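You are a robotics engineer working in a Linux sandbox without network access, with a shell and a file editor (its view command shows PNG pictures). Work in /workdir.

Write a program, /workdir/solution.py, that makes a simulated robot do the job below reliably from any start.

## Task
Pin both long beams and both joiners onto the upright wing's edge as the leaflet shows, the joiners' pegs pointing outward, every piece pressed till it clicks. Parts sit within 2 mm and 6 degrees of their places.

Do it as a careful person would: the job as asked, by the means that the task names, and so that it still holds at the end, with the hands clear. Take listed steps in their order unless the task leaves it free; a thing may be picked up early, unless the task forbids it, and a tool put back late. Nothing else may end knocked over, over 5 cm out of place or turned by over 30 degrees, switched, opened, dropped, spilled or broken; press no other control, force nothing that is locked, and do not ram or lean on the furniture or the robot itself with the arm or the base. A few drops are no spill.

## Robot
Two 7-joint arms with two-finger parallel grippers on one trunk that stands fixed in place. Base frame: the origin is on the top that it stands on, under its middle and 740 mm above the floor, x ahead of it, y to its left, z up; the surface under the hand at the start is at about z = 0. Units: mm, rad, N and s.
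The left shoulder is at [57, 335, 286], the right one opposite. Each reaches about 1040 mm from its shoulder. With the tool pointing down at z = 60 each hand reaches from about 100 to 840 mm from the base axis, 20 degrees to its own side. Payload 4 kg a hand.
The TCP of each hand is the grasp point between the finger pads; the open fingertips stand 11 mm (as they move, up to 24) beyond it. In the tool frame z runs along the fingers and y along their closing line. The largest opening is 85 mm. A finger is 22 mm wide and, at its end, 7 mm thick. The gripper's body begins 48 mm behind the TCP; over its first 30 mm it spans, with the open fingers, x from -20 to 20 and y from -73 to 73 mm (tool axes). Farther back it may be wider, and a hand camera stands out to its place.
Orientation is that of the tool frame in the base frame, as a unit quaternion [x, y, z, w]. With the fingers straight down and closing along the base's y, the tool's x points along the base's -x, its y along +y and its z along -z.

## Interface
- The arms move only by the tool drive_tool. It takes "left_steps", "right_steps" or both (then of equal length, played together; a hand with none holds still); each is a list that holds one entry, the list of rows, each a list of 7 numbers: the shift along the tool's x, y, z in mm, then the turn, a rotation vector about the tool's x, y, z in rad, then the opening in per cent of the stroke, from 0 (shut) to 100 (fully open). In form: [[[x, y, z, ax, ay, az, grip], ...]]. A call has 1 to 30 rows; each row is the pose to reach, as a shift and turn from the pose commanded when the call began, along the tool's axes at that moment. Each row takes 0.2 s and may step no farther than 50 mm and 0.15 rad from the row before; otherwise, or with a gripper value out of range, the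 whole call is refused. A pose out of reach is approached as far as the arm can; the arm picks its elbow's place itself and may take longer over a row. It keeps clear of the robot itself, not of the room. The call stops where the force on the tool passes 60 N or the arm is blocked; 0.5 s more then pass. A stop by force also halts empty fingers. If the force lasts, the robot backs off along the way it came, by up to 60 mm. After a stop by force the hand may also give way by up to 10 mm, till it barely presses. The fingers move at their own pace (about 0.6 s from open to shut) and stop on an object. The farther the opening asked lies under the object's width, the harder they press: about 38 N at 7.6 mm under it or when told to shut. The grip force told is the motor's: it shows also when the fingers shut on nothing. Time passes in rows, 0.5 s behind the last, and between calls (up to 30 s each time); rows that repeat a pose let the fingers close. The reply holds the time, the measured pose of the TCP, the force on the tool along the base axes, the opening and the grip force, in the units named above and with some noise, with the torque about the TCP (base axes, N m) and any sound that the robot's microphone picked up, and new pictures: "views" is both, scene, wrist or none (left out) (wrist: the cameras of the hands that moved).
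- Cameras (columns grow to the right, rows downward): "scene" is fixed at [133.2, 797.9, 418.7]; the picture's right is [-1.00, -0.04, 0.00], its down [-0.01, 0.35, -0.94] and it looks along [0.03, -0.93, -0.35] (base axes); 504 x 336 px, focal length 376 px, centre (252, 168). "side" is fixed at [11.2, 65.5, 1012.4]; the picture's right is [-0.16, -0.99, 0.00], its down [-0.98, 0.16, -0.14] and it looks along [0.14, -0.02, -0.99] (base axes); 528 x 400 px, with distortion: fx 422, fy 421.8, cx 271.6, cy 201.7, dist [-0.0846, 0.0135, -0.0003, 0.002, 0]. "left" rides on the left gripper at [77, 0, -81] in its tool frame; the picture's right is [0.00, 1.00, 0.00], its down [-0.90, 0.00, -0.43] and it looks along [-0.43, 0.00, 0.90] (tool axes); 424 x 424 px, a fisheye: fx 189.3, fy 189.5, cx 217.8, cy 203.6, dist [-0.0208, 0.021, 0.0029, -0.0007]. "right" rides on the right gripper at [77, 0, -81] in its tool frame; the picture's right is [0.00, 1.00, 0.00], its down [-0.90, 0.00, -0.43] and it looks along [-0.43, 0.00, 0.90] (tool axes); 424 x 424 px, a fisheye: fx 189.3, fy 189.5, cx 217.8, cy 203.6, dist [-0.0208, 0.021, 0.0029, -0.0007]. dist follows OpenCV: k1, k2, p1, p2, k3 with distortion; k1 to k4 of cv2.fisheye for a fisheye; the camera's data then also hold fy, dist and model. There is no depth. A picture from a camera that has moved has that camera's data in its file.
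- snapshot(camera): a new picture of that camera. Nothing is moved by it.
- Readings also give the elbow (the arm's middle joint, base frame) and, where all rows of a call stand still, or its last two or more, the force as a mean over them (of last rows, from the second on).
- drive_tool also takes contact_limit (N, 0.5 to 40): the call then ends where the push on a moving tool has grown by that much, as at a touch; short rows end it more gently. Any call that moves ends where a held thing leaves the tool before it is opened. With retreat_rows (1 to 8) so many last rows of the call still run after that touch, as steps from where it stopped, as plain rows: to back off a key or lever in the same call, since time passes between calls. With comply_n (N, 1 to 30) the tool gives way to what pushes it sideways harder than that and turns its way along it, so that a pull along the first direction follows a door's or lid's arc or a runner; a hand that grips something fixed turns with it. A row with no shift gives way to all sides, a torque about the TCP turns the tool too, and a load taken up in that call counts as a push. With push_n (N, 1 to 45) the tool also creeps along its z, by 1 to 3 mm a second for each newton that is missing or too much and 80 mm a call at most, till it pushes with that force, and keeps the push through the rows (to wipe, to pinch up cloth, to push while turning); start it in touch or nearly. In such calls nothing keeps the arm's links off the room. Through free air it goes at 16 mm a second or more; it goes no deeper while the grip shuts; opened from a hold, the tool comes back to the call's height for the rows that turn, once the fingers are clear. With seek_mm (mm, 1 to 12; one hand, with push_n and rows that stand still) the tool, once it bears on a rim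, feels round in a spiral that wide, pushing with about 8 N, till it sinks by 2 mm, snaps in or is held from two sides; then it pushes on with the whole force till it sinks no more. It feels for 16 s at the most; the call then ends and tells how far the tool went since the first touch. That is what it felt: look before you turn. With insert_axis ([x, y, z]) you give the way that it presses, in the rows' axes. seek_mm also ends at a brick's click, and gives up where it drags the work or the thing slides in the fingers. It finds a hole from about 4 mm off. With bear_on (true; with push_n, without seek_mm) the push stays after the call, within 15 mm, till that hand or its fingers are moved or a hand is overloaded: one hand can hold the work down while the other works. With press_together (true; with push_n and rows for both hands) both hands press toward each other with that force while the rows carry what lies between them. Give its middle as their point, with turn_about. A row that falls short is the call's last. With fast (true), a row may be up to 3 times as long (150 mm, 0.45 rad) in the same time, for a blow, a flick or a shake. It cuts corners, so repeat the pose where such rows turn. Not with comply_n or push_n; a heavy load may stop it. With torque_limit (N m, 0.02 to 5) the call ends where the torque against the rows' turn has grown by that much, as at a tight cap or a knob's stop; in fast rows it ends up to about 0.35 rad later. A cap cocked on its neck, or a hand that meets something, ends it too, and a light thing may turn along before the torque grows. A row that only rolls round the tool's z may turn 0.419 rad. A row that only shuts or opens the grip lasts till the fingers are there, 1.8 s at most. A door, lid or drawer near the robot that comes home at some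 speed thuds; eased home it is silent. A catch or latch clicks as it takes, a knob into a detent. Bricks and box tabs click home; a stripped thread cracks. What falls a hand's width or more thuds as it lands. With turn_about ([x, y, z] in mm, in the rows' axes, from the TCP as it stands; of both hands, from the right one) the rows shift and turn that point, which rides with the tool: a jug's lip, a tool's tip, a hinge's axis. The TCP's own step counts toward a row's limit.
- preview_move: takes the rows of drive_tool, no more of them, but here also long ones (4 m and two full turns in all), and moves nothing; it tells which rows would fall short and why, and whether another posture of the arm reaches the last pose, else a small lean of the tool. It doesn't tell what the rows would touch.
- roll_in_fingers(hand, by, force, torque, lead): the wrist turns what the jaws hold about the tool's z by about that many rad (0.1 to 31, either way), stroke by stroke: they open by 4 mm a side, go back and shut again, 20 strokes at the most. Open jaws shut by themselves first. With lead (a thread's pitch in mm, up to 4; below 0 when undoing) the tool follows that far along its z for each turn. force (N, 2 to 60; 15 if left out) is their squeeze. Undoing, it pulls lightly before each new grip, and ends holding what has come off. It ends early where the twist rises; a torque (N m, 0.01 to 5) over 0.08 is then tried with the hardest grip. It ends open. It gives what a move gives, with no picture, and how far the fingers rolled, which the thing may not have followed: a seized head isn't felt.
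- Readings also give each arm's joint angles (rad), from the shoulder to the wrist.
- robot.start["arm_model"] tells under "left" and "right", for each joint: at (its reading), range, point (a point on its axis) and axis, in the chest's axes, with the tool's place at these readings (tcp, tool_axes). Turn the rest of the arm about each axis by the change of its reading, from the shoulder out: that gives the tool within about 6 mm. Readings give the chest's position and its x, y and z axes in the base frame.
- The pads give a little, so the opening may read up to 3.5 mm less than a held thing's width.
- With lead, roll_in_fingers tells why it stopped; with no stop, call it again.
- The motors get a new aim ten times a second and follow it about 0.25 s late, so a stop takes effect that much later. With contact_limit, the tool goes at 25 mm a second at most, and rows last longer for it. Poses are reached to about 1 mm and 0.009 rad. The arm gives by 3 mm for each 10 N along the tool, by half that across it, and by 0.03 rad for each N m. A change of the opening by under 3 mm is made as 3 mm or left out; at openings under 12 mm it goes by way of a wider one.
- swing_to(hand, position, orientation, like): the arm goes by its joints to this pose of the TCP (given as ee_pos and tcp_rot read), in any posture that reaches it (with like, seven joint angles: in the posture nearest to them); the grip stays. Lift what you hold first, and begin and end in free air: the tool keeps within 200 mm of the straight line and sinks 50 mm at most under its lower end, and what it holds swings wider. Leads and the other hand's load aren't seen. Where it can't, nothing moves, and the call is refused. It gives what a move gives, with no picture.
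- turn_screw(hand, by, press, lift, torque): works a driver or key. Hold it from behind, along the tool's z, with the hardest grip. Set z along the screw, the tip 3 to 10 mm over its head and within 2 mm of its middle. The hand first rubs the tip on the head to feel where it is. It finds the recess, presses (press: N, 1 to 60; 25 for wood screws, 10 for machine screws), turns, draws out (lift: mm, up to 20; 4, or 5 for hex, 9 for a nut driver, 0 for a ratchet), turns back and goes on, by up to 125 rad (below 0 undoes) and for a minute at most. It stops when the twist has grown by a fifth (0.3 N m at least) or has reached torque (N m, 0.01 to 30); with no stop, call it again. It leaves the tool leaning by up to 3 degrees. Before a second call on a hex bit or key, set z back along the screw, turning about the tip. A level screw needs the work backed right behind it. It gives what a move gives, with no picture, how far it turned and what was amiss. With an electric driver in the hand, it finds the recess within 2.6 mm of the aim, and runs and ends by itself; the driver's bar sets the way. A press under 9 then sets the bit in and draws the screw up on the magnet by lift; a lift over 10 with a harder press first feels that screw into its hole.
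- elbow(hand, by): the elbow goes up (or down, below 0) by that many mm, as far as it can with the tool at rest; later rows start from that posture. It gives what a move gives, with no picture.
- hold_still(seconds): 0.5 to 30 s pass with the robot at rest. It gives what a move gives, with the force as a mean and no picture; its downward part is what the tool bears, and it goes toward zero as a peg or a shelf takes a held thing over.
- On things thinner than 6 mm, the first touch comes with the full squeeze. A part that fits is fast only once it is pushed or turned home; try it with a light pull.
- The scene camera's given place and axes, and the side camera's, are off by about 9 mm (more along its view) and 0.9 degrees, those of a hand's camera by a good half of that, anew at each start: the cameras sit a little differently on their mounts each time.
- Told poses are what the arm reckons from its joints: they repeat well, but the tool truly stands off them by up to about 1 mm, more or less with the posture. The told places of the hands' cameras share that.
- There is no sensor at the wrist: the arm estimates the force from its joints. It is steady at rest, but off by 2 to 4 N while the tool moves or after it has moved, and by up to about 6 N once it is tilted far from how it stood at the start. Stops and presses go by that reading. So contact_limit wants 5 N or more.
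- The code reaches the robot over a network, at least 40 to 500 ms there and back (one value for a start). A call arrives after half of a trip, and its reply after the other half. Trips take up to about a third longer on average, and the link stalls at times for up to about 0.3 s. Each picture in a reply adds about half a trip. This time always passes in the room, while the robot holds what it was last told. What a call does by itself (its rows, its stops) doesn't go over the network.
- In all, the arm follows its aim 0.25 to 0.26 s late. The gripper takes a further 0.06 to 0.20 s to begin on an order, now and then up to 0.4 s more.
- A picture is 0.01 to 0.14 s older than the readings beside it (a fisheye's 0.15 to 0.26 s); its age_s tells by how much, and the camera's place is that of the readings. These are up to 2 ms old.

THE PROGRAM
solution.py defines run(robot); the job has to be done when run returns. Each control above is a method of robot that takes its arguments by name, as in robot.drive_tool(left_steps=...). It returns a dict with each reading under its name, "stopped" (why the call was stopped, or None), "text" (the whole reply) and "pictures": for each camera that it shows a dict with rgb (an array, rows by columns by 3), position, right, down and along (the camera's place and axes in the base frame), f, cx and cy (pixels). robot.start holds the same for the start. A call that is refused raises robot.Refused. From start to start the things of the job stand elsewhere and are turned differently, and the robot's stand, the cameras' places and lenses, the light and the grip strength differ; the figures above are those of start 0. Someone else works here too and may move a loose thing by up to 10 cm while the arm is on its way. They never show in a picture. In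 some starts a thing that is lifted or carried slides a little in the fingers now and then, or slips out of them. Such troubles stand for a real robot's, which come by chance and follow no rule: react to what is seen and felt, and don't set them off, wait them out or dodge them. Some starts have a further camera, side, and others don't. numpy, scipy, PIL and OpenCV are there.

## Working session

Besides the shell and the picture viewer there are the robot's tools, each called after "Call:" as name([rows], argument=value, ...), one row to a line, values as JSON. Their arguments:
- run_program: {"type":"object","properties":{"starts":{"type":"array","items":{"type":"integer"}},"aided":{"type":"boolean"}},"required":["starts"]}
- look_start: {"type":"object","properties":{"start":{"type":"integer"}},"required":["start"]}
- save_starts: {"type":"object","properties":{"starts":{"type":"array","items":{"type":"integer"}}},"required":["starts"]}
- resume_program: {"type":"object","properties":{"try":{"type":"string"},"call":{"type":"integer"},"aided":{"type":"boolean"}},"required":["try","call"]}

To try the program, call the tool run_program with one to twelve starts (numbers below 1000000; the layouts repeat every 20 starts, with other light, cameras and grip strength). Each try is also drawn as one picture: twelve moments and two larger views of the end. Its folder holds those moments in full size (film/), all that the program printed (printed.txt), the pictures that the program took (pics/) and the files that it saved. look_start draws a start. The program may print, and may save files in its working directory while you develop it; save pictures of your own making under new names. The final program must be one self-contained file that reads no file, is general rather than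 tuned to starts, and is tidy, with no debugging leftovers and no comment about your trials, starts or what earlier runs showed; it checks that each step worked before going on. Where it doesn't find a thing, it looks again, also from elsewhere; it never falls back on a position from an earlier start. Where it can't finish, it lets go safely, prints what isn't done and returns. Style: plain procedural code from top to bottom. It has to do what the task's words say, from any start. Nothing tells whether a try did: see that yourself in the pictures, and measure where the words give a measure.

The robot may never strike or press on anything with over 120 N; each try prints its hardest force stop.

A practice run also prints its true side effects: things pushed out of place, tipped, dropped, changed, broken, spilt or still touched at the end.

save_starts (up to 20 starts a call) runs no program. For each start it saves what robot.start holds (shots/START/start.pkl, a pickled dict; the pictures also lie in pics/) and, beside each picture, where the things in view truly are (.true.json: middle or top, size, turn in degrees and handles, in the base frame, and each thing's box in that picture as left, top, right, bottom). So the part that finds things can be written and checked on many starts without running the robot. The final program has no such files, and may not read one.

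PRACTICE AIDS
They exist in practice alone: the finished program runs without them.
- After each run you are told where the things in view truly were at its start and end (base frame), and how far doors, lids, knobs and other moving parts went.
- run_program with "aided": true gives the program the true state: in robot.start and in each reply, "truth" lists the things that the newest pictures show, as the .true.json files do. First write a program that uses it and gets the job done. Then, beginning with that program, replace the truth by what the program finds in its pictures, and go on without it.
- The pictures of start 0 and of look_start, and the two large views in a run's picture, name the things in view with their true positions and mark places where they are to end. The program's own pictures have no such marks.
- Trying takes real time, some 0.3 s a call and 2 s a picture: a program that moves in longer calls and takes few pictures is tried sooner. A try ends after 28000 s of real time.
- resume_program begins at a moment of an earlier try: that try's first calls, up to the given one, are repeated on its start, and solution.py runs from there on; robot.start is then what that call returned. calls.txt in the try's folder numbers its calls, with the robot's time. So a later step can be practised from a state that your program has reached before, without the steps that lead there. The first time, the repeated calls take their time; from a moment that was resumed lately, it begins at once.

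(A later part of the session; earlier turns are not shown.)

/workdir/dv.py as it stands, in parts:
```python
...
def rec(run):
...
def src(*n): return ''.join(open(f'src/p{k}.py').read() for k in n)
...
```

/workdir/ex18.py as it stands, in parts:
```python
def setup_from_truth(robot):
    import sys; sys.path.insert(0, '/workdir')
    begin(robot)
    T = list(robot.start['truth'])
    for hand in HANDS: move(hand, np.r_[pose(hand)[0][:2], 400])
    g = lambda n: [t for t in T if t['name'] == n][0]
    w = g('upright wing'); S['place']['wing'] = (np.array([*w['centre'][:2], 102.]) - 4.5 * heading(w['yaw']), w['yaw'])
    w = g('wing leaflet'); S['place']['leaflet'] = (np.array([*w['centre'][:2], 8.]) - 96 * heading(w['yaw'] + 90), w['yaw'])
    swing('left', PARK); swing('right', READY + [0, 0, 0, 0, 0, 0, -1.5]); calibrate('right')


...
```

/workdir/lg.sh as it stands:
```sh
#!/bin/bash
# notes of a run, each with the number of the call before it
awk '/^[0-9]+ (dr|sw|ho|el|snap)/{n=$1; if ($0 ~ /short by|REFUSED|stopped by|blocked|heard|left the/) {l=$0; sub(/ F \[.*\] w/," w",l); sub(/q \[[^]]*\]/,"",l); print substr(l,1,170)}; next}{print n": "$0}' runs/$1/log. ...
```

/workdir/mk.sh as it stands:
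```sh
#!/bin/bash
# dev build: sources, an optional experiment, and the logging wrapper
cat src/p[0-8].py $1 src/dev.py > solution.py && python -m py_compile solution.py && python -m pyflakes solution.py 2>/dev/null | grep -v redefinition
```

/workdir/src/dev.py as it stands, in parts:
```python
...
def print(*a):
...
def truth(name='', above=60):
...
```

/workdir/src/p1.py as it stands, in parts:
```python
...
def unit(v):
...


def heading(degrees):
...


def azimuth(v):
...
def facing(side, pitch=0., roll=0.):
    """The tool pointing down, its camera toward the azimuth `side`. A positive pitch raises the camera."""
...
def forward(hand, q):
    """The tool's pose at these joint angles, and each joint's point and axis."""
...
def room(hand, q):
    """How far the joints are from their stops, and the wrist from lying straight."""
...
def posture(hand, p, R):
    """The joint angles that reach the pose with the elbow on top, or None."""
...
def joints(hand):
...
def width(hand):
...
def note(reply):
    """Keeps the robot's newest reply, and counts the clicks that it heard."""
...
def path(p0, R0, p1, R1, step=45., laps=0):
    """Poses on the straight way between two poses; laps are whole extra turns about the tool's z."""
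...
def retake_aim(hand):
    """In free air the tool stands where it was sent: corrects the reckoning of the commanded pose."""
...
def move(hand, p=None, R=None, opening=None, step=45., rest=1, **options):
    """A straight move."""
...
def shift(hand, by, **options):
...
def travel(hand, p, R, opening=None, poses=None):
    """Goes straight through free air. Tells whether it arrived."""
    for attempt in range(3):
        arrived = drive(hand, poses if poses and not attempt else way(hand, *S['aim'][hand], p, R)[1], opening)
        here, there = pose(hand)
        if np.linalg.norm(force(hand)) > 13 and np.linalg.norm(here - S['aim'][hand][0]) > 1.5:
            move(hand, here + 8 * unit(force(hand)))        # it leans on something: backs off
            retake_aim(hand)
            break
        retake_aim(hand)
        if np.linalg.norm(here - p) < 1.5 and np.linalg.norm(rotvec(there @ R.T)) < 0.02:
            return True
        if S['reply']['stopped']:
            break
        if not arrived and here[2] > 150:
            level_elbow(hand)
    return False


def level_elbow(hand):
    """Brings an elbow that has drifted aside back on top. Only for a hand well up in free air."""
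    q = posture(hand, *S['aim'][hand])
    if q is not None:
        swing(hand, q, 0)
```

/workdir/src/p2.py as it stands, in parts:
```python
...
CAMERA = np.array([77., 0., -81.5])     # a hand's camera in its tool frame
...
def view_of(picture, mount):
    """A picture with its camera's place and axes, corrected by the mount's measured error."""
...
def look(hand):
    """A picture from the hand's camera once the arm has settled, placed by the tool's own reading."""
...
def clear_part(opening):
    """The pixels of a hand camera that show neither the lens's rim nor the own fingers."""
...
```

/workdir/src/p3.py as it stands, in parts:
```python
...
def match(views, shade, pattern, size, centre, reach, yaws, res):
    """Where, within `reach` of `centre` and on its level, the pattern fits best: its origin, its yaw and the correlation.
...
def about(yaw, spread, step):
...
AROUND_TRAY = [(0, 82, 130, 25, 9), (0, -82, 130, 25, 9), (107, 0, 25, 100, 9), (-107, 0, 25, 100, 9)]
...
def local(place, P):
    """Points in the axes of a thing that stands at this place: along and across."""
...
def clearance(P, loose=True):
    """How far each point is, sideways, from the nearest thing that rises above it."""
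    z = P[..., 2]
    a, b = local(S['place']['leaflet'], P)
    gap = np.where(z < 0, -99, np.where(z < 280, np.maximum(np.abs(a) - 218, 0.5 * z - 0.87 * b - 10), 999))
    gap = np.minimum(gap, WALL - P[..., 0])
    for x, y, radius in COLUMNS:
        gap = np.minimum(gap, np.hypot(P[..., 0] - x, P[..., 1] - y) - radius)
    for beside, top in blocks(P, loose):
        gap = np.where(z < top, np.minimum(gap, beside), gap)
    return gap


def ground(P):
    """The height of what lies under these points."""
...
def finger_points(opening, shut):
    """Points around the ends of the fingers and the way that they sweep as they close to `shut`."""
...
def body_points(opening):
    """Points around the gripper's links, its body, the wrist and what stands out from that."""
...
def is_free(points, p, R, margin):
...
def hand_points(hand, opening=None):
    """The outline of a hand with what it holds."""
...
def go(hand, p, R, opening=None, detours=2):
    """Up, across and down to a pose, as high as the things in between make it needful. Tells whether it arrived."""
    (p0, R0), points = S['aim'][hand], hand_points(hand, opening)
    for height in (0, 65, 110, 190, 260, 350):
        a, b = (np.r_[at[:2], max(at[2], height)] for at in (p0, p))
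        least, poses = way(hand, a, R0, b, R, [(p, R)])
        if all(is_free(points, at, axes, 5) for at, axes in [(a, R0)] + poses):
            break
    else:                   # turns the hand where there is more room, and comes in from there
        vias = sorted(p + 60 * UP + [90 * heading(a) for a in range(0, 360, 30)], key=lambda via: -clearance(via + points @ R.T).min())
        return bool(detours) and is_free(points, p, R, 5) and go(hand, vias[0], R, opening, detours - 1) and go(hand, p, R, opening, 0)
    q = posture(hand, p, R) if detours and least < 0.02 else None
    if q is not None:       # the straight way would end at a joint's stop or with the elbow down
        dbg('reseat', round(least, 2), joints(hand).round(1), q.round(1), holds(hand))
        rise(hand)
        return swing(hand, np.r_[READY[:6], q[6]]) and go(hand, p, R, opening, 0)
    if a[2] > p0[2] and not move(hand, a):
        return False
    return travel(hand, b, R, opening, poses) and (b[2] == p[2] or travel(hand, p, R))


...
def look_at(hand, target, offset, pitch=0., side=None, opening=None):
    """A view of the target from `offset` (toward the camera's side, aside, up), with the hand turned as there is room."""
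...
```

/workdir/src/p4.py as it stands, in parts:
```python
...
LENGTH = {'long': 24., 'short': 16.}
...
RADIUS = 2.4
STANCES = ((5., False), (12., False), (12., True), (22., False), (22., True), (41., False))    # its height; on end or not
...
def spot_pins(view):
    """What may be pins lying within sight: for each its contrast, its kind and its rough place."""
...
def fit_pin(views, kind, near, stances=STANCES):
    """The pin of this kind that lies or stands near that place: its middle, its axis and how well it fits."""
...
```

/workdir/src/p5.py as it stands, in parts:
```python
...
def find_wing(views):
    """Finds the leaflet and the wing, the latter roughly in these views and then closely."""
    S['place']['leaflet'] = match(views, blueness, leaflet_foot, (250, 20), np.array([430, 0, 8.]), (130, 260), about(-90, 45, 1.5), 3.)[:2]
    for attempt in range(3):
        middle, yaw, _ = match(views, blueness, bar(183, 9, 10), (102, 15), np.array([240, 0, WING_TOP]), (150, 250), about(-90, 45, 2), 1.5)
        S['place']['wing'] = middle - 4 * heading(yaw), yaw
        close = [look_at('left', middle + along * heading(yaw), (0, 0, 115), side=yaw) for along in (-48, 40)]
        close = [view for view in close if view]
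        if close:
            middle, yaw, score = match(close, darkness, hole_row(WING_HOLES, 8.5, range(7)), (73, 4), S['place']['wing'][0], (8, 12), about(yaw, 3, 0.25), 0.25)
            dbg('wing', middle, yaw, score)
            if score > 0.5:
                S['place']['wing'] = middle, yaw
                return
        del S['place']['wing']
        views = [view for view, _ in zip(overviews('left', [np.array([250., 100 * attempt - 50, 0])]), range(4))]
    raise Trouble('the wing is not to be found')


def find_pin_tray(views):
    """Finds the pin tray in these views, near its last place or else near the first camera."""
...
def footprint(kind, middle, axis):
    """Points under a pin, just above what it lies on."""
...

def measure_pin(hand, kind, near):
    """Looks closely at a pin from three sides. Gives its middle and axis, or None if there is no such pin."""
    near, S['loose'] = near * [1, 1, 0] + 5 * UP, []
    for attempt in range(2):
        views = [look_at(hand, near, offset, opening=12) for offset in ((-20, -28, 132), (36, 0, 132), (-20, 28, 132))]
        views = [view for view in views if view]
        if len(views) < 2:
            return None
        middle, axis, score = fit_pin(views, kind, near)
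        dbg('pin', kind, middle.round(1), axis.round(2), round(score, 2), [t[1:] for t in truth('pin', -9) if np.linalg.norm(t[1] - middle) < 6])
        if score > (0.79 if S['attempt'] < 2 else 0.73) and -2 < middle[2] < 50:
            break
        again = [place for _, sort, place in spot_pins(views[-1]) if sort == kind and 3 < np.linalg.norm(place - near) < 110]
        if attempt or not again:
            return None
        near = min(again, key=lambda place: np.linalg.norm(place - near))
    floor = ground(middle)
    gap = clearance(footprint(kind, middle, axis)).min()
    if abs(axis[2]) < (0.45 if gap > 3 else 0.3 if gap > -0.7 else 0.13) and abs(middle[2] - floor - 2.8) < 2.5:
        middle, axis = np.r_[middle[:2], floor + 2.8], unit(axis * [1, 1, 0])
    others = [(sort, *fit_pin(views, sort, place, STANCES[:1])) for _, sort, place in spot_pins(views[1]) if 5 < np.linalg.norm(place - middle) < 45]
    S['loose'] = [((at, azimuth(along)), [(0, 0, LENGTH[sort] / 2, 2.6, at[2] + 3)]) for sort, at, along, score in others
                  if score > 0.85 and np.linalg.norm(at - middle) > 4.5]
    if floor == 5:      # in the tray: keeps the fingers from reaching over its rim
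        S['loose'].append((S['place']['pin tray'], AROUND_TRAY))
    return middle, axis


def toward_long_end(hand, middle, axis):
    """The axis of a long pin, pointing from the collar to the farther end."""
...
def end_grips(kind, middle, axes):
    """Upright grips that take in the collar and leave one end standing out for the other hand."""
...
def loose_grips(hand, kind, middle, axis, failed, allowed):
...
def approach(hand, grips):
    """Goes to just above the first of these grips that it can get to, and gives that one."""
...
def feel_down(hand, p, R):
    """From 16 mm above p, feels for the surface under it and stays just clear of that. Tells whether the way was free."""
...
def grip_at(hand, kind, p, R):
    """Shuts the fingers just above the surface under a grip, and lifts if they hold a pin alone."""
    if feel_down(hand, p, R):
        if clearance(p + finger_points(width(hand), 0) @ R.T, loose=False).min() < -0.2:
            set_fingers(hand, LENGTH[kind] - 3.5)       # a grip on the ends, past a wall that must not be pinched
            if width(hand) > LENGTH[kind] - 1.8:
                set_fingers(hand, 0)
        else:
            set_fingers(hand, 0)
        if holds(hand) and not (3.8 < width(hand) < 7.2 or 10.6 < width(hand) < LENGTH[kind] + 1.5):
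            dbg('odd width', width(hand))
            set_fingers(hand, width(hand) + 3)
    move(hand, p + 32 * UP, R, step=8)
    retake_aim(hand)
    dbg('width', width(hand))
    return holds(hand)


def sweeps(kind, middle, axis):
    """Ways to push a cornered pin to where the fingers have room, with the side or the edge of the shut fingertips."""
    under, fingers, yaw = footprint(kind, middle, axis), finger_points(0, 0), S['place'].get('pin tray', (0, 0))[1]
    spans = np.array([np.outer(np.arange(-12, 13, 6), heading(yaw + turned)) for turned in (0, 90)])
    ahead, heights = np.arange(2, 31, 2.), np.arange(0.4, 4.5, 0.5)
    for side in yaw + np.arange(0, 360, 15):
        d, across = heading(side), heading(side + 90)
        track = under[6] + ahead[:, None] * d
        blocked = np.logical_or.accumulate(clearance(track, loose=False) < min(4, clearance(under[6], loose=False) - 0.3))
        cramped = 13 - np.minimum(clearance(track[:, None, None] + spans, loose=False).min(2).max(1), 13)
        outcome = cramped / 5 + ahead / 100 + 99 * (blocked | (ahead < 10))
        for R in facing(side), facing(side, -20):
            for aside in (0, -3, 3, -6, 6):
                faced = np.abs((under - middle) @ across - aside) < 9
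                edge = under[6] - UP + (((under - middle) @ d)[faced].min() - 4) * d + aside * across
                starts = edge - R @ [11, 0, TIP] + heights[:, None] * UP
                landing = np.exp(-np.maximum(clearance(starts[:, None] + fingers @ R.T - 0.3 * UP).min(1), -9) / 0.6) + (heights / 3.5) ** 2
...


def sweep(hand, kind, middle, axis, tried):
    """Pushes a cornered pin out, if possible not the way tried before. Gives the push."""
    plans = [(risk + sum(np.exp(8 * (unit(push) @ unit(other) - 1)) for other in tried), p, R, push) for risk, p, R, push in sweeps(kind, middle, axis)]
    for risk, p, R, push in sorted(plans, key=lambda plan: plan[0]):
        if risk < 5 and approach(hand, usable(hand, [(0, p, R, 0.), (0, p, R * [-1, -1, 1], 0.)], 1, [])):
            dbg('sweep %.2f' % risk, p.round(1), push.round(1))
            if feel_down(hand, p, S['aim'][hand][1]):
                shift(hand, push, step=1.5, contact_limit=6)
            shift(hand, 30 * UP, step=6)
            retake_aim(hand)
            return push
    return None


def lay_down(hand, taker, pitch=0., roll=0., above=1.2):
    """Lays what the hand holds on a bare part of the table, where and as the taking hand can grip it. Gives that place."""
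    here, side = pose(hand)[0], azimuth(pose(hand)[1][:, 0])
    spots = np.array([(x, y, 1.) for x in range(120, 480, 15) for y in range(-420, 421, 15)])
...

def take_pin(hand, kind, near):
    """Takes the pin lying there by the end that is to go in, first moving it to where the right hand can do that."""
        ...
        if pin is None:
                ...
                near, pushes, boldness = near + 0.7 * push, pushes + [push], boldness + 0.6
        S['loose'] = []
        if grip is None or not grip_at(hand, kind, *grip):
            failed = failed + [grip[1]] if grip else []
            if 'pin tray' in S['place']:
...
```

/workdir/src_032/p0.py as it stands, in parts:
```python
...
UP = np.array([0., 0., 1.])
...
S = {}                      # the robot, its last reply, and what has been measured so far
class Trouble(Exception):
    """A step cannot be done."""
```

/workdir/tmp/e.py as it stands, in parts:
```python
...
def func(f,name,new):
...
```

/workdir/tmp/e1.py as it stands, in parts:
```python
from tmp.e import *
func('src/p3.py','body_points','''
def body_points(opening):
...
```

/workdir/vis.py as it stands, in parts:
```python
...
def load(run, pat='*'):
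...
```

```bash
cd /workdir && cp -r src src_040 && cat > /tmp/ed2.py <<'EOF'
import sys; sys.path.insert(0, '/workdir')
from tmp.e import *
# elbow
func('src/p1.py', 'level_elbow', '''
def level_elbow(hand):
    """Brings an elbow that has drifted aside back on top, with the tool at rest."""
    q = posture(hand, *S['aim'][hand])
    drop = 0. if q is None else forward(hand, q)[2][3, 2] - forward(hand, joints(hand))[2][3, 2]
    if drop > 30:
        dbg('elbow', round(drop), joints(hand).round(1))
        note(S['robot'].elbow(hand=hand, by=float(drop)))
        retake_aim(hand)
''')
rep('src/p1.py', '''        if not arrived and here[2] > 150:
            level_elbow(hand)
''', '''        if not arrived:
            level_elbow(hand)
''')
rep('src/p3.py', '''    (p0, R0), points = S['aim'][hand], hand_points(hand, opening)
''', '''    level_elbow(hand)
    (p0, R0), points = S['aim'][hand], hand_points(hand, opening)
''')
# leaflet
rep('src/p3.py', "np.maximum(np.abs(a) - 218, 0.5 * z - 0.87 * b - 10)", "np.maximum(np.abs(a) - 218, 0.46 * np.maximum(z, 6) - 0.87 * b - 4)")
rep('src/p5.py', '''    S['place']['leaflet'] = match(views, blueness, leaflet_foot, (250, 20), np.array([430, 0, 8.]), (130, 260), about(-90, 45, 1.5), 3.)[:2]
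''', '''    foot, yaw, _ = match(views, blueness, leaflet_foot, (250, 20), np.array([430, 0, 6.]), (130, 260), about(-90, 45, 1.5), 3.)
    S['place']['leaflet'] = match(views, blueness, leaflet_foot, (250, 20), foot, 8, about(yaw, 2.5, 0.25), 1.)[:2]
''')
# pins
func('src/p5.py', 'measure_pin', '''
def is_pin(kind, middle, axis, score, least):
    """Whether the fit is good enough, and a pin could rest like that: on the things found so far, not in them."""
    lowest = middle[2] - abs(axis[2]) * LENGTH[kind] / 2 - RADIUS * np.hypot(*axis[:2])
    return (score > least + 0.13 * abs(axis[2]) and clearance(middle + 5 * UP, loose=False) > -1.5
            and -4.5 < lowest < ground(footprint(kind, middle, axis)).max() + 7)


def neighbours(views, middle):
    """The other pins near the one at `middle`: for each its kind, its middle and its axis."""
    found, known = [], [middle]
    for _, kind, place in [spot for view in views for spot in spot_pins(view)]:
        if np.linalg.norm(place - middle) < 50 and all(np.linalg.norm((place - other)[:2]) > 4.5 for other in known):
            at, axis, score = fit_pin(views, kind, place, STANCES[:1])
            if is_pin(kind, at, axis, score, 0.62) and all(np.linalg.norm(at - other) > 4.5 for other in [middle] + [pin[1] for pin in found]):
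                found.append((kind, at, axis))
            known.append(place)
    dbg('others', [(kind, at.round()) for kind, at, _ in found], [t[1] for t in truth('pin', -9) if 4 < np.linalg.norm(t[1] - middle) < 50])
    return sorted(found, key=lambda pin: np.linalg.norm(pin[1] - middle))


def measure_pin(hand, kind, near):
    """Looks closely at a pin from three sides. Gives its middle, its axis and its neighbours, or None if there is no such pin."""
    near, S['loose'] = near * [1, 1, 0] + 5 * UP, []
    for attempt in range(2):
        views = [look_at(hand, near, offset, opening=12) for offset in ((-20, -28, 132), (36, 0, 132), (-20, 28, 132))]
        views = [view for view in views if view]
        if len(views) < 2:
            return None
        middle, axis, score = fit_pin(views, kind, near)
        dbg('pin', kind, middle.round(1), axis.round(2), round(score, 2), [t[1:] for t in truth('pin', -9) if np.linalg.norm(t[1] - middle) < 6])
        if is_pin(kind, middle, axis, score, 0.78 if S['attempt'] < 2 else 0.72):
            break
        again = [place for _, sort, place in spot_pins(views[-1]) if sort == kind and 3 < np.linalg.norm(place - near) < 110]
        if attempt or not again:
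            return None
        near = min(again, key=lambda place: np.linalg.norm(place - near))
    floor = ground(middle)
    gap = clearance(footprint(kind, middle, axis)).min()
    if abs(axis[2]) < (0.45 if gap > 3 else 0.3 if gap > -0.7 else 0.13) and abs(middle[2] - floor - 2.8) < 2.5:
        middle, axis = np.r_[middle[:2], floor + 2.8], unit(axis * [1, 1, 0])
    others = neighbours(views, middle)
    S['loose'] = [((at, azimuth(along)), [(0, 0, LENGTH[sort] / 2, 2.6, at[2] + 3)]) for sort, at, along in others]
    if floor == 5:      # in the tray: keeps the fingers from reaching over its rim
        S['loose'].append((S['place']['pin tray'], AROUND_TRAY))
    return middle, axis, others
''')
func('src/p5.py', 'usable', '''
def can_take(hand, p, R, opening):
    return is_free(body_points(opening), p, R, 6) and all(posture(hand, p + UP * z, R) is not None for z in (0, 50))


def usable(hand, grips, worst, failed):
    """Those of the grips that the arm can take, the safest first. Grips like the failed ones count as risky."""
    grips = [(risk + sum(np.exp(20 * (abs(R[:, 1] @ Q[:, 1]) - 1)) for Q in failed), p, R, opening) for risk, p, R, opening in grips]
    for risk, p, R, opening in sorted(grips, key=lambda grip: grip[0]):
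        if risk < worst and can_take(hand, p, R, opening):
            dbg('grip risk %.2f side %.0f pitch %.0f open %.0f' % (risk, azimuth(R[:, 0]), np.degrees(np.arcsin(R[2, 0])), opening), p.round(1))
            yield p, R, opening
''')
func('src/p5.py', 'sweeps', '''
def sweeps(hand, kind, middle, axis, stances):
    """Ways to push a cornered pin with the shut fingertips to where the fingers have room.

    Each stance tells how the hand is turned from the way of the push, and its pitch."""
    under, fingers, yaw = footprint(kind, middle, axis), finger_points(0, 0), S['place'].get('pin tray', (0, 0))[1]
    spans = np.array([np.outer(np.arange(-12, 13, 6), heading(yaw + turned)) for turned in (0, 90)])
    ahead, heights = np.arange(2, 31, 2.), np.arange(0.4, 4.5, 0.5)
    for side in yaw + np.arange(0, 360, 15):
        d, across = heading(side), heading(side + 90)
        track = under[6] + ahead[:, None] * d
        blocked = np.logical_or.accumulate(clearance(track) < min(4, clearance(under[6]) - 0.3))
        cramped = 13 - np.minimum(clearance(track[:, None, None] + spans).min(2).max(1), 13)
        outcome = cramped / 5 + ahead / 100 + 99 * (blocked | (ahead < 10))
        for R in [facing(side + turned, pitch) for turned, pitch in stances if outcome.min() < 5]:
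            points = fingers @ R.T
            nose = points[points[:, 2] < points[:, 2].min() + 2.5] @ np.column_stack([d, across, UP])
            tip = nose[:, 0].max() * d + nose[:, 1].mean() * across + nose[:, 2].min() * UP
            for aside in (0, -3, 3, -6, 6):
                faced = np.abs((under - middle) @ across - aside) < np.ptp(nose[:, 1]) / 2 + 1
                edge = under[6] - UP + (((under - middle) @ d).min(where=faced, initial=0) - 4) * d + aside * across
                starts = edge - tip + heights[:, None] * UP
                landing = np.exp(-np.maximum(clearance(starts[:, None] + points - 0.3 * UP).min(1), -9) / 0.6) + (heights / 3.5) ** 2
                p = starts[landing.argmin()]
                if landing.min() < 5 and faced.any():
                    passing = np.minimum.accumulate(clearance(p + ahead[:, None, None] * d + points - 0.3 * UP, loose=False).min(1))
                    risk = landing.min() + np.exp(-np.maximum(passing, -9) / 0.6) + outcome + abs(aside) / 30 + abs(R[2, 0]) / 3
                    yield risk.min(), p, R, ahead[risk.argmin()] * d
''')
func('src/p5.py', 'sweep', '''
def sweep(hand, kind, middle, axis, tried):
    """Pushes a cornered pin out, if possible not the way tried before. Gives the push."""
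    plain, leaning = [(0, 0), (180, 0), (0, -20), (180, 20)], [(turned, 35) for turned in range(0, 360, 30)]
    for stances in plain, leaning:
        plans = [(risk + sum(np.exp(8 * (unit(push) @ unit(other) - 1)) for other in tried), p, R, push)
                 for risk, p, R, push in sweeps(hand, kind, middle, axis, stances)]
        for risk, p, R, push in sorted(plans, key=lambda plan: plan[0]):
            if risk < 5 and can_take(hand, p, R, 0) and can_take(hand, p + push, R, 0) and approach(hand, [(p, R, 0.)]):
                dbg('sweep %.2f side %.0f pitch %.0f' % (risk, azimuth(R[:, 0]), np.degrees(np.arcsin(R[2, 0]))), p.round(1), push.round(1))
                if feel_down(hand, p, R):
                    shift(hand, push, step=1.5, contact_limit=6)
                shift(hand, 30 * UP, step=6)
                retake_aim(hand)
                return push
    return None
''')
rep('src/p5.py', 'def sweeps(hand, kind', 'def sweeps(kind')
rep('src/p5.py', 'in sweeps(hand, kind', 'in sweeps(kind')
func('src/p5.py', 'take_pin', '''
def lay_pin_flat(hand, axis, R):
    """Lays down a pin that had this axis when the hand took it with the axes R. Gives its new place."""
    along = R.T @ axis
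    pitch = np.degrees(np.arctan(along[2] / along[0]) if abs(axis[2]) > 0.2 and abs(along[1]) < 0.5 else np.arcsin(R[2, 0]))
    S['seen'].append(lay_down(hand, 'right', np.clip(pitch, -40, 40)))
    return S['seen'][-1]


def clear_away(hand, kind, near):
    """Moves a pin that is in the way to the bare table, if it is easily gripped."""
    pin = measure_pin(hand, kind, near)
    grip = pin and approach(hand, loose_grips(hand, kind, *pin[:2], [], 0.8))
    if grip and grip_at(hand, kind, *grip):
        lay_pin_flat(hand, pin[1], grip[1])


def take_pin(hand, kind, near):
    """Takes the pin lying there by the end that is to go in, first moving it to where the right hand can do that."""
    failed, pushes, cleared, boldness = [], [], [], 0
    for attempt in range(14):
        pin = measure_pin(hand, kind, near)
        if pin is None:
            break
        near, axis, others = pin
        others = [(sort, at) for sort, at, _ in others if all(np.linalg.norm(at - place) > 5 for place in cleared)]
        axes = [axis, -axis] if hand == 'right' else []
        if kind == 'long' and any(usable(hand, end_grips(kind, near, axes), 0.3, failed)):
            axes = [toward_long_end(hand, near, axis)]
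        final = approach(hand, usable(hand, end_grips(kind, near, axes), 0.3, failed))
        grip = final or approach(hand, loose_grips(hand, kind, near, axis, failed, 0.5 if others else 1.5 + boldness))
        if grip and grip_at(hand, kind, *grip):
            if final and (kind == 'short' or width(hand) > 5.4):
                return True
            near, failed = lay_pin_flat(hand, axis, grip[1]), []
            if hand == 'left':
                raise Trouble('a pin keeps lying out of reach of the right hand')
            continue
        if grip:
            failed.append(grip[1])
        elif others:
            cleared.append(others[0][1])
            clear_away(hand, *others[0])
        elif (push := sweep(hand, kind, near, axis, pushes)) is not None:
            near, pushes, boldness = near + 0.7 * push, pushes + [push], boldness + 0.6
        elif boldness < 30:
            boldness = 30
        else:
            break
        S['loose'] = []
        if 'pin tray' in S['place']:
            find_pin_tray([look_at(hand, S['place']['pin tray'][0], (0, 0, 150), opening=12) or look(hand)])
    S['loose'] = []
    return False
''')
rep('src/p5.py', '''    move(hand, p + 32 * UP, R, step=8)
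''', '''    S['loose'] = []
    move(hand, p + 32 * UP, R, step=8)
''')
EOF
python /tmp/ed2.py && ./mk.sh && cat > tmp/g4.py <<'EOF'
import sys; sys.path.insert(0,'.')
from dv import *
import pickle, time, glob
exec(src(0,1,2,3,4,5))
def dbg(*a): pass
def best(kind,m,ax):
    for name,st in (('plain',[(0, 0), (180, 0), (0, -20), (180, 20)]),('lean',[(t,35) for t in range(0,360,30)])):
        t=time.time(); P=sorted(sweeps(kind,m,ax,st),key=lambda g:g[0]); k=0
        for risk,p,R,push in P:
            if risk<5 and can_take('right',p,R,0) and can_take('right',p+push,R,0):
                print(name,'risk %.2f side %.0f pitch %.0f'%(risk,azimuth(R[:,0]),np.degrees(np.arcsin(R[2,0]))),p,push); k+=1
                if k>2: break
        print(name,len(P),round(time.time()-t,1))
S.update(pickle.load(open('runs/040_start107/ck_649.pkl','rb'))[0]); S['loose']=[]
best('short',np.array([152.1,361.3,2.8]),unit([0.87,0.49,0]))
S.update(pickle.load(open('runs/040_start118/ck_189.pkl','rb'))[0]); S['loose']=[(S['place']['pin tray'], AROUND_TRAY)]
best('long',np.array([176.6,102.3,7.8]),unit([-0.67,0.74,0]))
for d in sorted(glob.glob('runs/040_*')):
    S.update(pickle.load(open(sorted(glob.glob(d+'/ck_*.pkl'))[0],'rb'))[0])
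    st,r=pickle.load(open(d+'/rec.pkl','rb')); V=[]
    for n in range(1,len(r)):
        if r[n][0]=='snapshot' and len(V)<8:
            pic=r[n][2]['pictures']['left']; rep=r[n-1][2]
            p=np.array(rep['left_ee_pos']); R=Rotation.from_quat(rep['left_tcp_rot']).as_matrix()
            V.append(view_of(dict(pic,position=p+R@CAMERA,clear=clear_part(85)),S['mount']['left']))
    t0=time.time()
    foot, yaw, _ = match(V, blueness, leaflet_foot, (250, 20), np.array([430, 0, 6.]), (130, 260), about(-90, 45, 1.5), 3.)
    foot, yaw, s = match(V, blueness, leaflet_foot, (250, 20), foot, 8, about(yaw, 2.5, 0.25), 1.)
    t=[t for t in st['truth'] if 'leaflet' in t['name']][0]
    print(d,np.round(local((np.array(t['centre'],float),t['yaw']),foot),1),yaw-t['yaw'],round(s,2),round(time.time()-t0,1))
EOF
python tmp/g4.py
```

```text
python3.13: can't open file '/workdir/tmp/g4.py': [Errno 2] No such file or directory
```

```bash
cd /workdir && cat > mk.sh <<'EOF'
#!/bin/bash
# dev build: sources, an optional experiment, and the logging wrapper
cat src/p[0-8].py $1 src/dev.py > solution.py && python -m py_compile solution.py
EOF
cat > tmp/g4.py <<'EOF'
import sys; sys.path.insert(0,'.')
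from dv import *
import pickle, time, glob
exec(src(0,1,2,3,4,5))
def dbg(*a): pass
def best(kind,m,ax):
    for name,st in (('plain',[(0, 0), (180, 0), (0, -20), (180, 20)]),('lean',[(t,35) for t in range(0,360,30)])):
        t=time.time(); P=sorted(sweeps(kind,m,ax,st),key=lambda g:g[0]); k=0
        for risk,p,R,push in P:
            if risk<5 and can_take('right',p,R,0) and can_take('right',p+push,R,0):
                print(name,'risk %.2f side %.0f pitch %.0f'%(risk,azimuth(R[:,0]),np.degrees(np.arcsin(R[2,0]))),p,push); k+=1
                if k>2: break
        print(name,len(P),round(time.time()-t,1))
S.update(pickle.load(open('runs/040_start107/ck_649.pkl','rb'))[0]); S['loose']=[]
best('short',np.array([152.1,361.3,2.8]),unit([0.87,0.49,0]))
S.update(pickle.load(open('runs/040_start118/ck_189.pkl','rb'))[0]); S['loose']=[(S['place']['pin tray'], AROUND_TRAY)]
best('long',np.array([176.6,102.3,7.8]),unit([-0.67,0.74,0]))
for d in sorted(glob.glob('runs/040_*')):
    S.update(pickle.load(open(sorted(glob.glob(d+'/ck_*.pkl'))[0],'rb'))[0])
    st,r=pickle.load(open(d+'/rec.pkl','rb')); V=[]
    for n in range(1,len(r)):
        if r[n][0]=='snapshot' and len(V)<8:
            pic=r[n][2]['pictures']['left']; rep=r[n-1][2]
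            p=np.array(rep['left_ee_pos']); R=Rotation.from_quat(rep['left_tcp_rot']).as_matrix()
            V.append(view_of(dict(pic,position=p+R@CAMERA,clear=clear_part(85)),S['mount']['left']))
    t0=time.time()
    foot, yaw, _ = match(V, blueness, leaflet_foot, (250, 20), np.array([430, 0, 6.]), (130, 260), about(-90, 45, 1.5), 3.)
    foot, yaw, s = match(V, blueness, leaflet_foot, (250, 20), foot, 8, about(yaw, 2.5, 0.25), 1.)
    t=[t for t in st['truth'] if 'leaflet' in t['name']][0]
    print(d,np.round(local((np.array(t['centre'],float),t['yaw']),foot),1),yaw-t['yaw'],round(s,2),round(time.time()-t0,1))
EOF
./mk.sh; python tmp/g4.py
```

```text
plain 100 0.2
lean risk 1.59 side 135 pitch 35 [159.68 371.96  26.61] [-2.54 -9.67  0.  ]
lean risk 4.61 side 135 pitch 35 [168.14 369.92  30.11] [-7.03 -7.11  0.  ]
lean 373 0.8
plain risk 0.64 side 83 pitch -20 [175.15  89.77  32.5 ] [1.15 9.93 0.  ]
plain risk 0.70 side 68 pitch -20 [173.08  93.41  32.5 ] [3.68 9.3  0.  ]
plain risk 0.89 side 83 pitch -20 [177.98  88.11  32.5 ] [1.15 9.93 0.  ]
plain 324 0.4
lean risk 0.44 side -172 pitch 35 [177.12  91.07  31.61] [3.68 9.3  0.  ]
lean risk 0.50 side -142 pitch 35 [176.59  95.02  32.61] [3.68 9.3  0.  ]
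lean risk 0.50 side 158 pitch 35 [177.19  89.29  31.61] [3.68 9.3  0.  ]
lean 1006 1.2
runs/040_start101 [  2.7 -97. ] -0.25 0.91 1.0
runs/040_start103 [ -1. -99.] 0.0 0.91 1.0
runs/040_start107 [ -4.6 -98. ] -0.5 0.91 0.9
runs/040_start114 [ -0.4 -98. ] 0.25 0.89 0.9
runs/040_start115 [ -2.9 -98.3] 0.5 0.9 0.9
runs/040_start118 [ -1.9 -97.1] 0.0 0.9 1.0
runs/040_start119 [ -1.6 -97.5] 0.25 0.92 0.9
runs/040_start18 [  1.3 -96.8] 0.25 0.88 1.0
```

Call:
run_program(starts=[118,107,119,218,207,215,219,113], aided=true)

```text
start 118: the program ran to its end; ended at 1532 s after 919 calls; force stops 0; side effects: none; picture: runs/042_start118/film.png
truly, at the start (base frame, mm): long pin middle [179.0, 97.0, 8.0], turned 48.0 degrees; long pin middle [190.0, 210.0, 8.0], turned -57.0 degrees; short pin middle [230.0, 93.0, 8.0], turned -90.0 degrees; short pin middle [185.0, 136.0, 8.0], turned -64.0 degrees; short pin middle [243.0, 59.0, 3.0], turned -91.0 degrees; long beam middle [226.0, -360.0, 16.0], turned -90.0 degrees; long beam middle [266.0, -360.0, 16.0], turned -90.0 degrees; joiner middle [190.0, -326.0, 16.0], turned -90.0 degrees; joiner middle [190.0, -396.0, 16.0], turned -90.0 degrees; wing leaflet middle [474.0, -177.0, 133.0], turned -77.0 degrees; beam tray middle [230.0, -360.0, 7.0], turned -90.0 degrees
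truly, at the end (base frame, mm): long beam middle [200.0, -118.0, 114.0], turned -90.0 degrees; long beam middle [200.0, -94.0, 106.0], turned -90.0 degrees; joiner middle [200.0, -34.0, 114.0], turned 90.0 degrees; joiner middle [200.0, -179.0, 106.0], turned -90.0 degrees; beam tray middle [230.0, -360.0, 7.0], turned -90.0 degrees
All ten pieces have clicked home.

start 107: the program ran to its end; ended at 5985 s after 3663 calls; force stops 0; side effects: none; picture: runs/042_start107/film.png
truly, at the start (base frame, mm): long pin middle [265.0, 322.0, 8.0], turned -25.0 degrees; long pin middle [260.0, 276.0, 8.0], turned 108.0 degrees; short pin middle [152.0, 361.0, 3.0], turned -68.0 degrees; long beam middle [227.0, -210.0, 16.0], turned -90.0 degrees; long beam middle [267.0, -210.0, 16.0], turned -90.0 degrees; joiner middle [190.0, -176.0, 16.0], turned -90.0 degrees; joiner middle [190.0, -246.0, 16.0], turned -90.0 degrees; wing leaflet middle [516.0, 39.0, 133.0], turned -85.0 degrees; upright wing middle [200.0, 40.0, 58.0], turned -90.0 degrees; slotted holder middle [200.0, 40.0, 19.0], turned -90.0 degrees; beam tray middle [230.0, -210.0, 7.0], turned -90.0 degrees
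truly, at the end (base frame, mm): long pin middle [200.0, 112.0, 106.0], turned -162.0 degrees; long beam middle [227.0, -210.0, 16.0], turned -90.0 degrees; long beam middle [200.0, 56.0, 106.0], turned -90.0 degrees; joiner middle [190.0, -176.0, 16.0], turned -90.0 degrees; joiner middle [200.0, -29.0, 106.0], turned -91.0 degrees
Stopped, since no short pin is to be found. Not done: the left short pin in the lower beam, the right short pin in the lower beam, the upper beam, the left joiner.

start 119: the program ran to its end; ended at 6034 s after 3436 calls; force stops 0; side effects: none; picture: runs/042_start119/film.png
truly, at the start (base frame, mm): long pin middle [275.0, 122.0, 8.0], turned -66.0 degrees; long pin middle [344.0, 125.0, 3.0], turned 69.0 degrees; short pin middle [226.0, 123.0, 8.0], turned -79.0 degrees; short pin middle [204.0, 252.0, 3.0], turned 155.0 degrees; long beam middle [277.0, -310.0, 16.0], turned -90.0 degrees; long beam middle [317.0, -310.0, 16.0], turned -90.0 degrees; wing leaflet middle [542.0, -35.0, 133.0], turned -79.0 degrees; upright wing middle [250.0, -60.0, 58.0], turned -90.0 degrees; beam tray middle [280.0, -310.0, 7.0], turned -90.0 degrees; pin tray middle [270.0, 180.0, 10.0], turned -90.0 degrees; slotted holder middle [250.0, -60.0, 19.0], turned -90.0 degrees
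truly, at the end (base frame, mm): long beam middle [243.0, -44.0, 106.0], turned -92.0 degrees; long beam middle [242.0, -68.0, 114.0], turned -91.0 degrees; beam tray middle [286.0, -333.0, 7.0], turned -90.0 degrees
Stopped, since no joiner is to be found. Not done: the left joiner.

start 218: the program ran to its end; ended at 2080 s after 1077 calls; force stops 0; side effects: none; picture: runs/042_start218/film.png
truly, at the start (base frame, mm): long pin middle [179.0, 97.0, 8.0], turned 48.0 degrees; long pin middle [190.0, 210.0, 8.0], turned -57.0 degrees; short pin middle [185.0, 136.0, 8.0], turned -64.0 degrees; short pin middle [243.0, 59.0, 3.0], turned -91.0 degrees; short pin middle [291.0, 45.0, 3.0], turned 25.0 degrees; long beam middle [227.0, -360.0, 16.0], turned -90.0 degrees; long beam middle [267.0, -360.0, 16.0], turned -90.0 degrees; joiner middle [190.0, -326.0, 16.0], turned -90.0 degrees; joiner middle [190.0, -396.0, 16.0], turned -90.0 degrees; wing leaflet middle [474.0, -177.0, 133.0], turned -77.0 degrees; beam tray middle [230.0, -360.0, 7.0], turned -90.0 degrees; upright wing middle [200.0, -110.0, 58.0], turned -90.0 degrees
truly, at the end (base frame, mm): long pin middle [200.0, -174.0, 106.0], turned -175.0 degrees; long pin middle [200.0, -38.0, 106.0], turned 41.0 degrees; short pin middle [200.0, -126.0, 101.0], turned -18.0 degrees; short pin middle [200.0, -62.0, 110.0], turned -27.0 degrees; long beam middle [200.0, -118.0, 114.0], turned -90.0 degrees; long beam middle [200.0, -94.0, 106.0], turned -90.0 degrees; joiner middle [200.0, -34.0, 114.0], turned 89.0 degrees; beam tray middle [230.0, -360.0, 7.0], turned -90.0 degrees
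All ten pieces have clicked home.

start 207: the program ran to its end; ended at 2877 s after 1605 calls; force stops 0; side effects: none; picture: runs/042_start207/film.png
truly, at the start (base frame, mm): long pin middle [265.0, 322.0, 8.0], turned -25.0 degrees; long pin middle [260.0, 276.0, 8.0], turned 108.0 degrees; short pin middle [230.0, 319.0, 8.0], turned 20.0 degrees; short pin middle [212.0, 277.0, 8.0], turned -122.0 degrees; short pin middle [152.0, 361.0, 3.0], turned -68.0 degrees; long beam middle [227.0, -210.0, 16.0], turned -90.0 degrees; long beam middle [267.0, -210.0, 16.0], turned -90.0 degrees; joiner middle [190.0, -176.0, 16.0], turned -90.0 degrees; joiner middle [190.0, -246.0, 16.0], turned -90.0 degrees; wing leaflet middle [516.0, 39.0, 133.0], turned -85.0 degrees; upright wing middle [200.0, 40.0, 58.0], turned -90.0 degrees; slotted holder middle [200.0, 40.0, 19.0], turned -90.0 degrees; beam tray middle [230.0, -210.0, 7.0], turned -90.0 degrees; pin tray middle [219.0, 273.0, 10.0], turned -91.0 degrees
truly, at the end (base frame, mm): long beam middle [200.0, 56.0, 106.0], turned -90.0 degrees; long beam middle [200.0, 32.0, 114.0], turned -90.0 degrees; joiner middle [200.0, 117.0, 114.0], turned 91.0 degrees
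All ten pieces have clicked home.

start 215: the program ran to its end; ended at 3244 s after 1854 calls; force stops 0; side effects: none; picture: runs/042_start215/film.png
truly, at the start (base frame, mm): long pin middle [253.0, 227.0, 8.0], turned -3.0 degrees; long pin middle [221.0, 306.0, 8.0], turned 1.0 degrees; long beam middle [276.0, -210.0, 16.0], turned -90.0 degrees; long beam middle [316.0, -210.0, 16.0], turned -90.0 degrees; joiner middle [240.0, -176.0, 16.0], turned -90.0 degrees; joiner middle [240.0, -246.0, 16.0], turned -90.0 degrees; wing leaflet middle [538.0, -50.0, 133.0], turned -93.0 degrees; upright wing middle [250.0, 40.0, 58.0], turned -90.0 degrees; slotted holder middle [250.0, 40.0, 19.0], turned -90.0 degrees; beam tray middle [280.0, -210.0, 7.0], turned -90.0 degrees; pin tray middle [269.0, 277.0, 10.0], turned -95.0 degrees
truly, at the end (base frame, mm): long pin middle [250.0, -25.0, 106.0], turned -55.0 degrees; long pin middle [250.0, 111.0, 106.0], turned 48.0 degrees; long beam middle [448.0, 299.0, 4.0], turned -90.0 degrees; long beam middle [250.0, 55.0, 106.0], turned -90.0 degrees
Stopped, since a part does not click. Not done: the upper beam, the left joiner.

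start 219: the program ran to its end; ended at 1836 s after 965 calls; force stops 0; side effects: none; picture: runs/042_start219/film.png
truly, at the start (base frame, mm): long pin middle [275.0, 122.0, 8.0], turned -66.0 degrees; long pin middle [344.0, 125.0, 3.0], turned 69.0 degrees; long beam middle [277.0, -310.0, 16.0], turned -90.0 degrees; long beam middle [317.0, -310.0, 16.0], turned -90.0 degrees; joiner middle [240.0, -276.0, 16.0], turned -90.0 degrees; wing leaflet middle [542.0, -35.0, 133.0], turned -79.0 degrees; upright wing middle [250.0, -60.0, 58.0], turned -90.0 degrees; pin tray middle [270.0, 180.0, 10.0], turned -90.0 degrees; beam tray middle [280.0, -310.0, 7.0], turned -90.0 degrees; slotted holder middle [250.0, -60.0, 19.0], turned -90.0 degrees
truly, at the end (base frame, mm): long pin middle [250.0, -124.0, 106.0], turned -19.0 degrees; long pin middle [250.0, 12.0, 106.0], turned -114.0 degrees; long beam middle [250.0, -68.0, 114.0], turned -90.0 degrees; long beam middle [250.0, -44.0, 106.0], turned -90.0 degrees; joiner middle [250.0, 16.0, 114.0], turned 90.0 degrees; beam tray middle [280.0, -310.0, 7.0], turned -90.0 degrees
All ten pieces have clicked home.

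start 113: the program ran to its end; ended at 1950 s after 1008 calls; force stops 0; side effects: none; picture: runs/042_start113/film.png
truly, at the start (base frame, mm): long pin middle [214.0, 144.0, 10.0], turned 52.0 degrees; long pin middle [282.0, 266.0, 10.0], turned -61.0 degrees; short pin middle [218.0, 255.0, 12.0], turned 5.0 degrees; short pin middle [194.0, 230.0, 3.0], turned -70.0 degrees; short pin middle [230.0, 226.0, 8.0], turned 121.0 degrees; long beam middle [276.0, -310.0, 16.0], turned -90.0 degrees; long beam middle [316.0, -310.0, 16.0], turned -90.0 degrees; joiner middle [240.0, -276.0, 16.0], turned -90.0 degrees; joiner middle [240.0, -346.0, 16.0], turned -90.0 degrees; wing leaflet middle [521.0, -189.0, 133.0], turned -85.0 degrees; pin tray middle [269.0, 191.0, 10.0], turned -97.0 degrees; beam tray middle [280.0, -310.0, 7.0], turned -90.0 degrees; upright wing middle [250.0, -60.0, 58.0], turned -90.0 degrees; slotted holder middle [250.0, -60.0, 19.0], turned -90.0 degrees
truly, at the end (base frame, mm): long beam middle [250.0, -68.0, 114.0], turned -90.0 degrees; long beam middle [250.0, -44.0, 106.0], turned -90.0 degrees; joiner middle [250.0, 16.0, 114.0], turned 91.0 degrees; beam tray middle [280.0, -310.0, 7.0], turned -90.0 degrees
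All ten pieces have clicked home.
```

```bash
cd /workdir; python tmp/ds.py | sed -n '/042/,$p'; for s in 107 119 215 207; do echo == $s; ./lg.sh 042_start$s | grep -E "CK|TROUBLE|heard: thud|left the|blocked|passed its" | cut -c1-130 | tail -22; done
```

```text
042_start113 clicks 10 parts 4
     544 drL the short pin right of the [286.1, 203.0, 154.5]
     641 drL the lower beam 61 [316.7, -286.0, 68.0]
042_start119 clicks 9 parts 3
     344 drR the short pin left of the  [150.1, 164.8, 64.1]
== 107
68: CK ===== the left long pin 68
172: CK ===== the right long pin 172
279: CK ===== the short pin left of the notch 279
396: CK ===== the short pin right of the notch 396
579: CK ===== the lower beam 579
621: CK ===== the right joiner 621
658: CK ===== the left short pin in the lower beam 658
773: TROUBLE no short pin is to be found
1136: TROUBLE no short pin is to be found
1492: TROUBLE no short pin is to be found
1823: TROUBLE no short pin is to be found
2117: TROUBLE no short pin is to be found
2445: TROUBLE no short pin is to be found
2759: TROUBLE no short pin is to be found
3033: TROUBLE no short pin is to be found
3338: TROUBLE no short pin is to be found
3660: TROUBLE no short pin is to be found
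== 119
67: CK ===== the left long pin 67
198: CK ===== the right long pin 198
319: CK ===== the short pin left of the notch 319
344 drR 634 4 [150.1,164.8,64.1] w 0 q stopped in row 4 (right hand): the held thing left the tool; the commanded pose is now the 
344: TROUBLE a part has slipped from the fingers
415: CK ===== the short pin right of the notch 415
600: CK ===== the lower beam 600
646: CK ===== the right joiner 646
688: CK ===== the left short pin in the lower beam 688
763: CK ===== the right short pin in the lower beam 763
835: CK ===== the upper beam 835
881: CK ===== the left joiner 881
1018: TROUBLE no joiner is to be found
1271: TROUBLE no joiner is to be found
1538: TROUBLE no joiner is to be found
1843: TROUBLE no joiner is to be found
2123: TROUBLE no joiner is to be found
2405: TROUBLE no joiner is to be found
2699: TROUBLE no joiner is to be found
2958: TROUBLE no joiner is to be found
3193: TROUBLE no joiner is to be found
3430: TROUBLE no joiner is to be found
== 215
67: CK ===== the left long pin 67
175: CK ===== the right long pin 175
295: CK ===== the short pin left of the notch 295
400: CK ===== the short pin right of the notch 400
636: CK ===== the lower beam 636
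679: CK ===== the right joiner 679
716: CK ===== the left short pin in the lower beam 716
846: CK ===== the right short pin in the lower beam 846
991: CK ===== the upper beam 991
1043: TROUBLE a part does not click
1129: TROUBLE a part does not click
1217: TROUBLE a part does not click
1315: TROUBLE a part does not click
1402: TROUBLE a part does not click
1485: TROUBLE a part does not click
1576: TROUBLE a part does not click
1665: TROUBLE a part does not click
1752: TROUBLE a part does not click
1842: TROUBLE a part does not click
== 207
68: CK ===== the left long pin 68
173: CK ===== the right long pin 173
280: CK ===== the short pin left of the notch 280
426: CK ===== the short pin right of the notch 426
723: TROUBLE no short pin is to be found
937: TROUBLE a pin keeps lying out of reach of the right hand
1069: CK ===== the lower beam 1069
1111: CK ===== the right joiner 1111
1149: CK ===== the left short pin in the lower beam 1149
1371: CK ===== the right short pin in the lower beam 1371
1518: CK ===== the upper beam 1518
1562: CK ===== the left joiner 1562
```

```bash
cd /workdir && echo == 215; ./lg.sh 042_start215 | awk -F'[: ]' '$1>=900 && $1<=1043' | grep -v -E "^[0-9]+: (fits|tray)" | cut -c1-150; echo == 119; ./lg.sh 042_start119 | awk -F'[: ]' '$1>=835 && $1<=935' | grep -v -E "^[0-9]+: (fits|tray)" | cut -c1-170 | head -50
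```

```text
== 215
905: pin short [257.2 189.5 2. ] [1. 0.04 0.04] 0.79 []
905: others [] []
917: pin short [250.9 189.3 0.8] [ 0.99 -0.08 -0.09] 0.66 []
931: pin short [119.9 149.7 2.6] [-0.89 0.46 0. ] 0.94 [([119,150,3],-139,84)]
931: others [] []
931: grip risk 0.00 side -27 pitch 0 open 12 [111.9 153.8 24.7]
936: touch True [ 0.6 -0. -0.2]
939: width 6.2
939: reseat -0.16 [ 1.6 0.7 0.2 1.7 -0.2 0.7 -1.8] [ 0.9 0.9 0. 1.7 -1.6 0.8 1.8] True
950: meet [-0.4 0.3 0.3]
952: both 4.7 6.2
958: held l short pin [-0.7 -0.9 27. ] 109 124
961: held l short pin [-0.3 -1.1 27.1] 109 124
961: in hand [0.4 0.2] 0.88 [10.2 0.8] 0 0.97 4.7
963 drR 1584 8 [234.2,276.6,357.2] w 14 right hand out of reach,approached as far as the arm can: row 7 (row 7: joint 6 at its end (1 is at the should
965 drR 1586 2 [233.3,276.1,357.1] w 14 q right hand out of reach,approached as far as the arm can: row 1 (row 1: joint 6 at its end (1 is at the shou
972: held l short pin [-1.1 0.5 26.8] 169 178
975: held l short pin [-1.2 0.2 27.3] 169 178
975: edge [ 0.4 -0.1 0. ] [250.8 43.2 110. ] -90 0.63 0.62 0.64
979: down (0,0) [-0.2 0.1 5.3] [-0.9 -1.6 1. ] 4.7
988 drL 1626 2 [250.6,-1.9,137] w 4.7 q heard: snap
988: pushed -1.9 [-0.2 -0.3 0.5] [-0.9 -2.3 5.5] 4.7
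991: CK ===== the upper beam 991
991: elbow 35 [ 0.4 0.6 -1. 1.9 0.6 1. -0. ]
998: edge [ 0. 16.4 0. ] [250.8 59.6 110. ] -90 0.66 0.61 0.66
1004: edge [ 0. -0.1 0. ] [250.8 59.5 110. ] -90 0.63 0.63 0.63
1007: rough [ 278.1 -211. 20. ] -90 0.06
1013: beam [ 277.1 -210.9 20. ] -90.6 0.16 True 0.84 [(B[276,-210,16],-90,0)]
1013: grip risk 0.00 side -91 pitch 0 open 16 [ 277.1 -210.9 37.8]
1020: width 7
1026: down (0,0) [-0.2 0.1 0. ] [-0.3 0. 3.2] 7
1042: pushed -12.9 [ 1.1 -0.5 -0.5] [-1.8 5.2 32.7] 7
1043: TROUBLE a part does not click
== 119
835: CK ===== the upper beam 835
841: edge [-0.1 -0.2 0. ] [249.9 -55.4 110. ] -90 0.7 0.69 0.69
846: rough [ 316.7 -309.2 20. ] -90 0.06
852: beam [ 316.8 -309.6 20. ] -90.4 0.19 True 0.75 [(B[317,-310,16],-90,0)]
852: grip risk 0.00 side -90 pitch 0 open 16 [ 316.8 -309.6 37.8]
859: width 7
865: down (0,0) [ 0.4 -0.5 1.3] [ 0.4 -0.9 2.5] 7
878 drL 1510 2 [250.8,-68.6,135.9] w 7 q heard: snap
878: pushed -10.5 [ 1. -1.1 -0. ] [-0.1 1.1 20.3] 7
881: CK ===== the left joiner 881
887: edge [ 0.1 -0.1 0. ] [249.9 -55.5 118. ] -89.8 0.75 0.75 0.75
890: rough [ 252.2 -264. 20. ] -90 0.13
898: joiner [ 251.1 -262.7 12.5] -88.2 0.17 True 0.2 [(J[251,-267,9],-88,11)]
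898: grip risk 0.00 side -88 pitch -11 open 16 [ 251.3 -267.3 29.9]
904: width 14.7
907: rough [ 251.3 -263. 8. ] -90 0.13
915: joiner [ 251.3 -262.7 12.5] -88.8 0.16 True 0.18 [(J[251,-267,9],-88,11)]
915: grip risk 0.00 side -89 pitch -11 open 16 [ 251.4 -267.3 29.9]
921: width 14.7
924: rough [ 249.8 -262.1 8. ] -80 0.12
932: joiner [ 251.1 -262.7 8. ] -88.4 0.17 True 0.24 [(J[251,-267,9],-88,11)]
932: grip risk 0.00 side -88 pitch -11 open 16 [ 251.2 -267.4 25.4]
```

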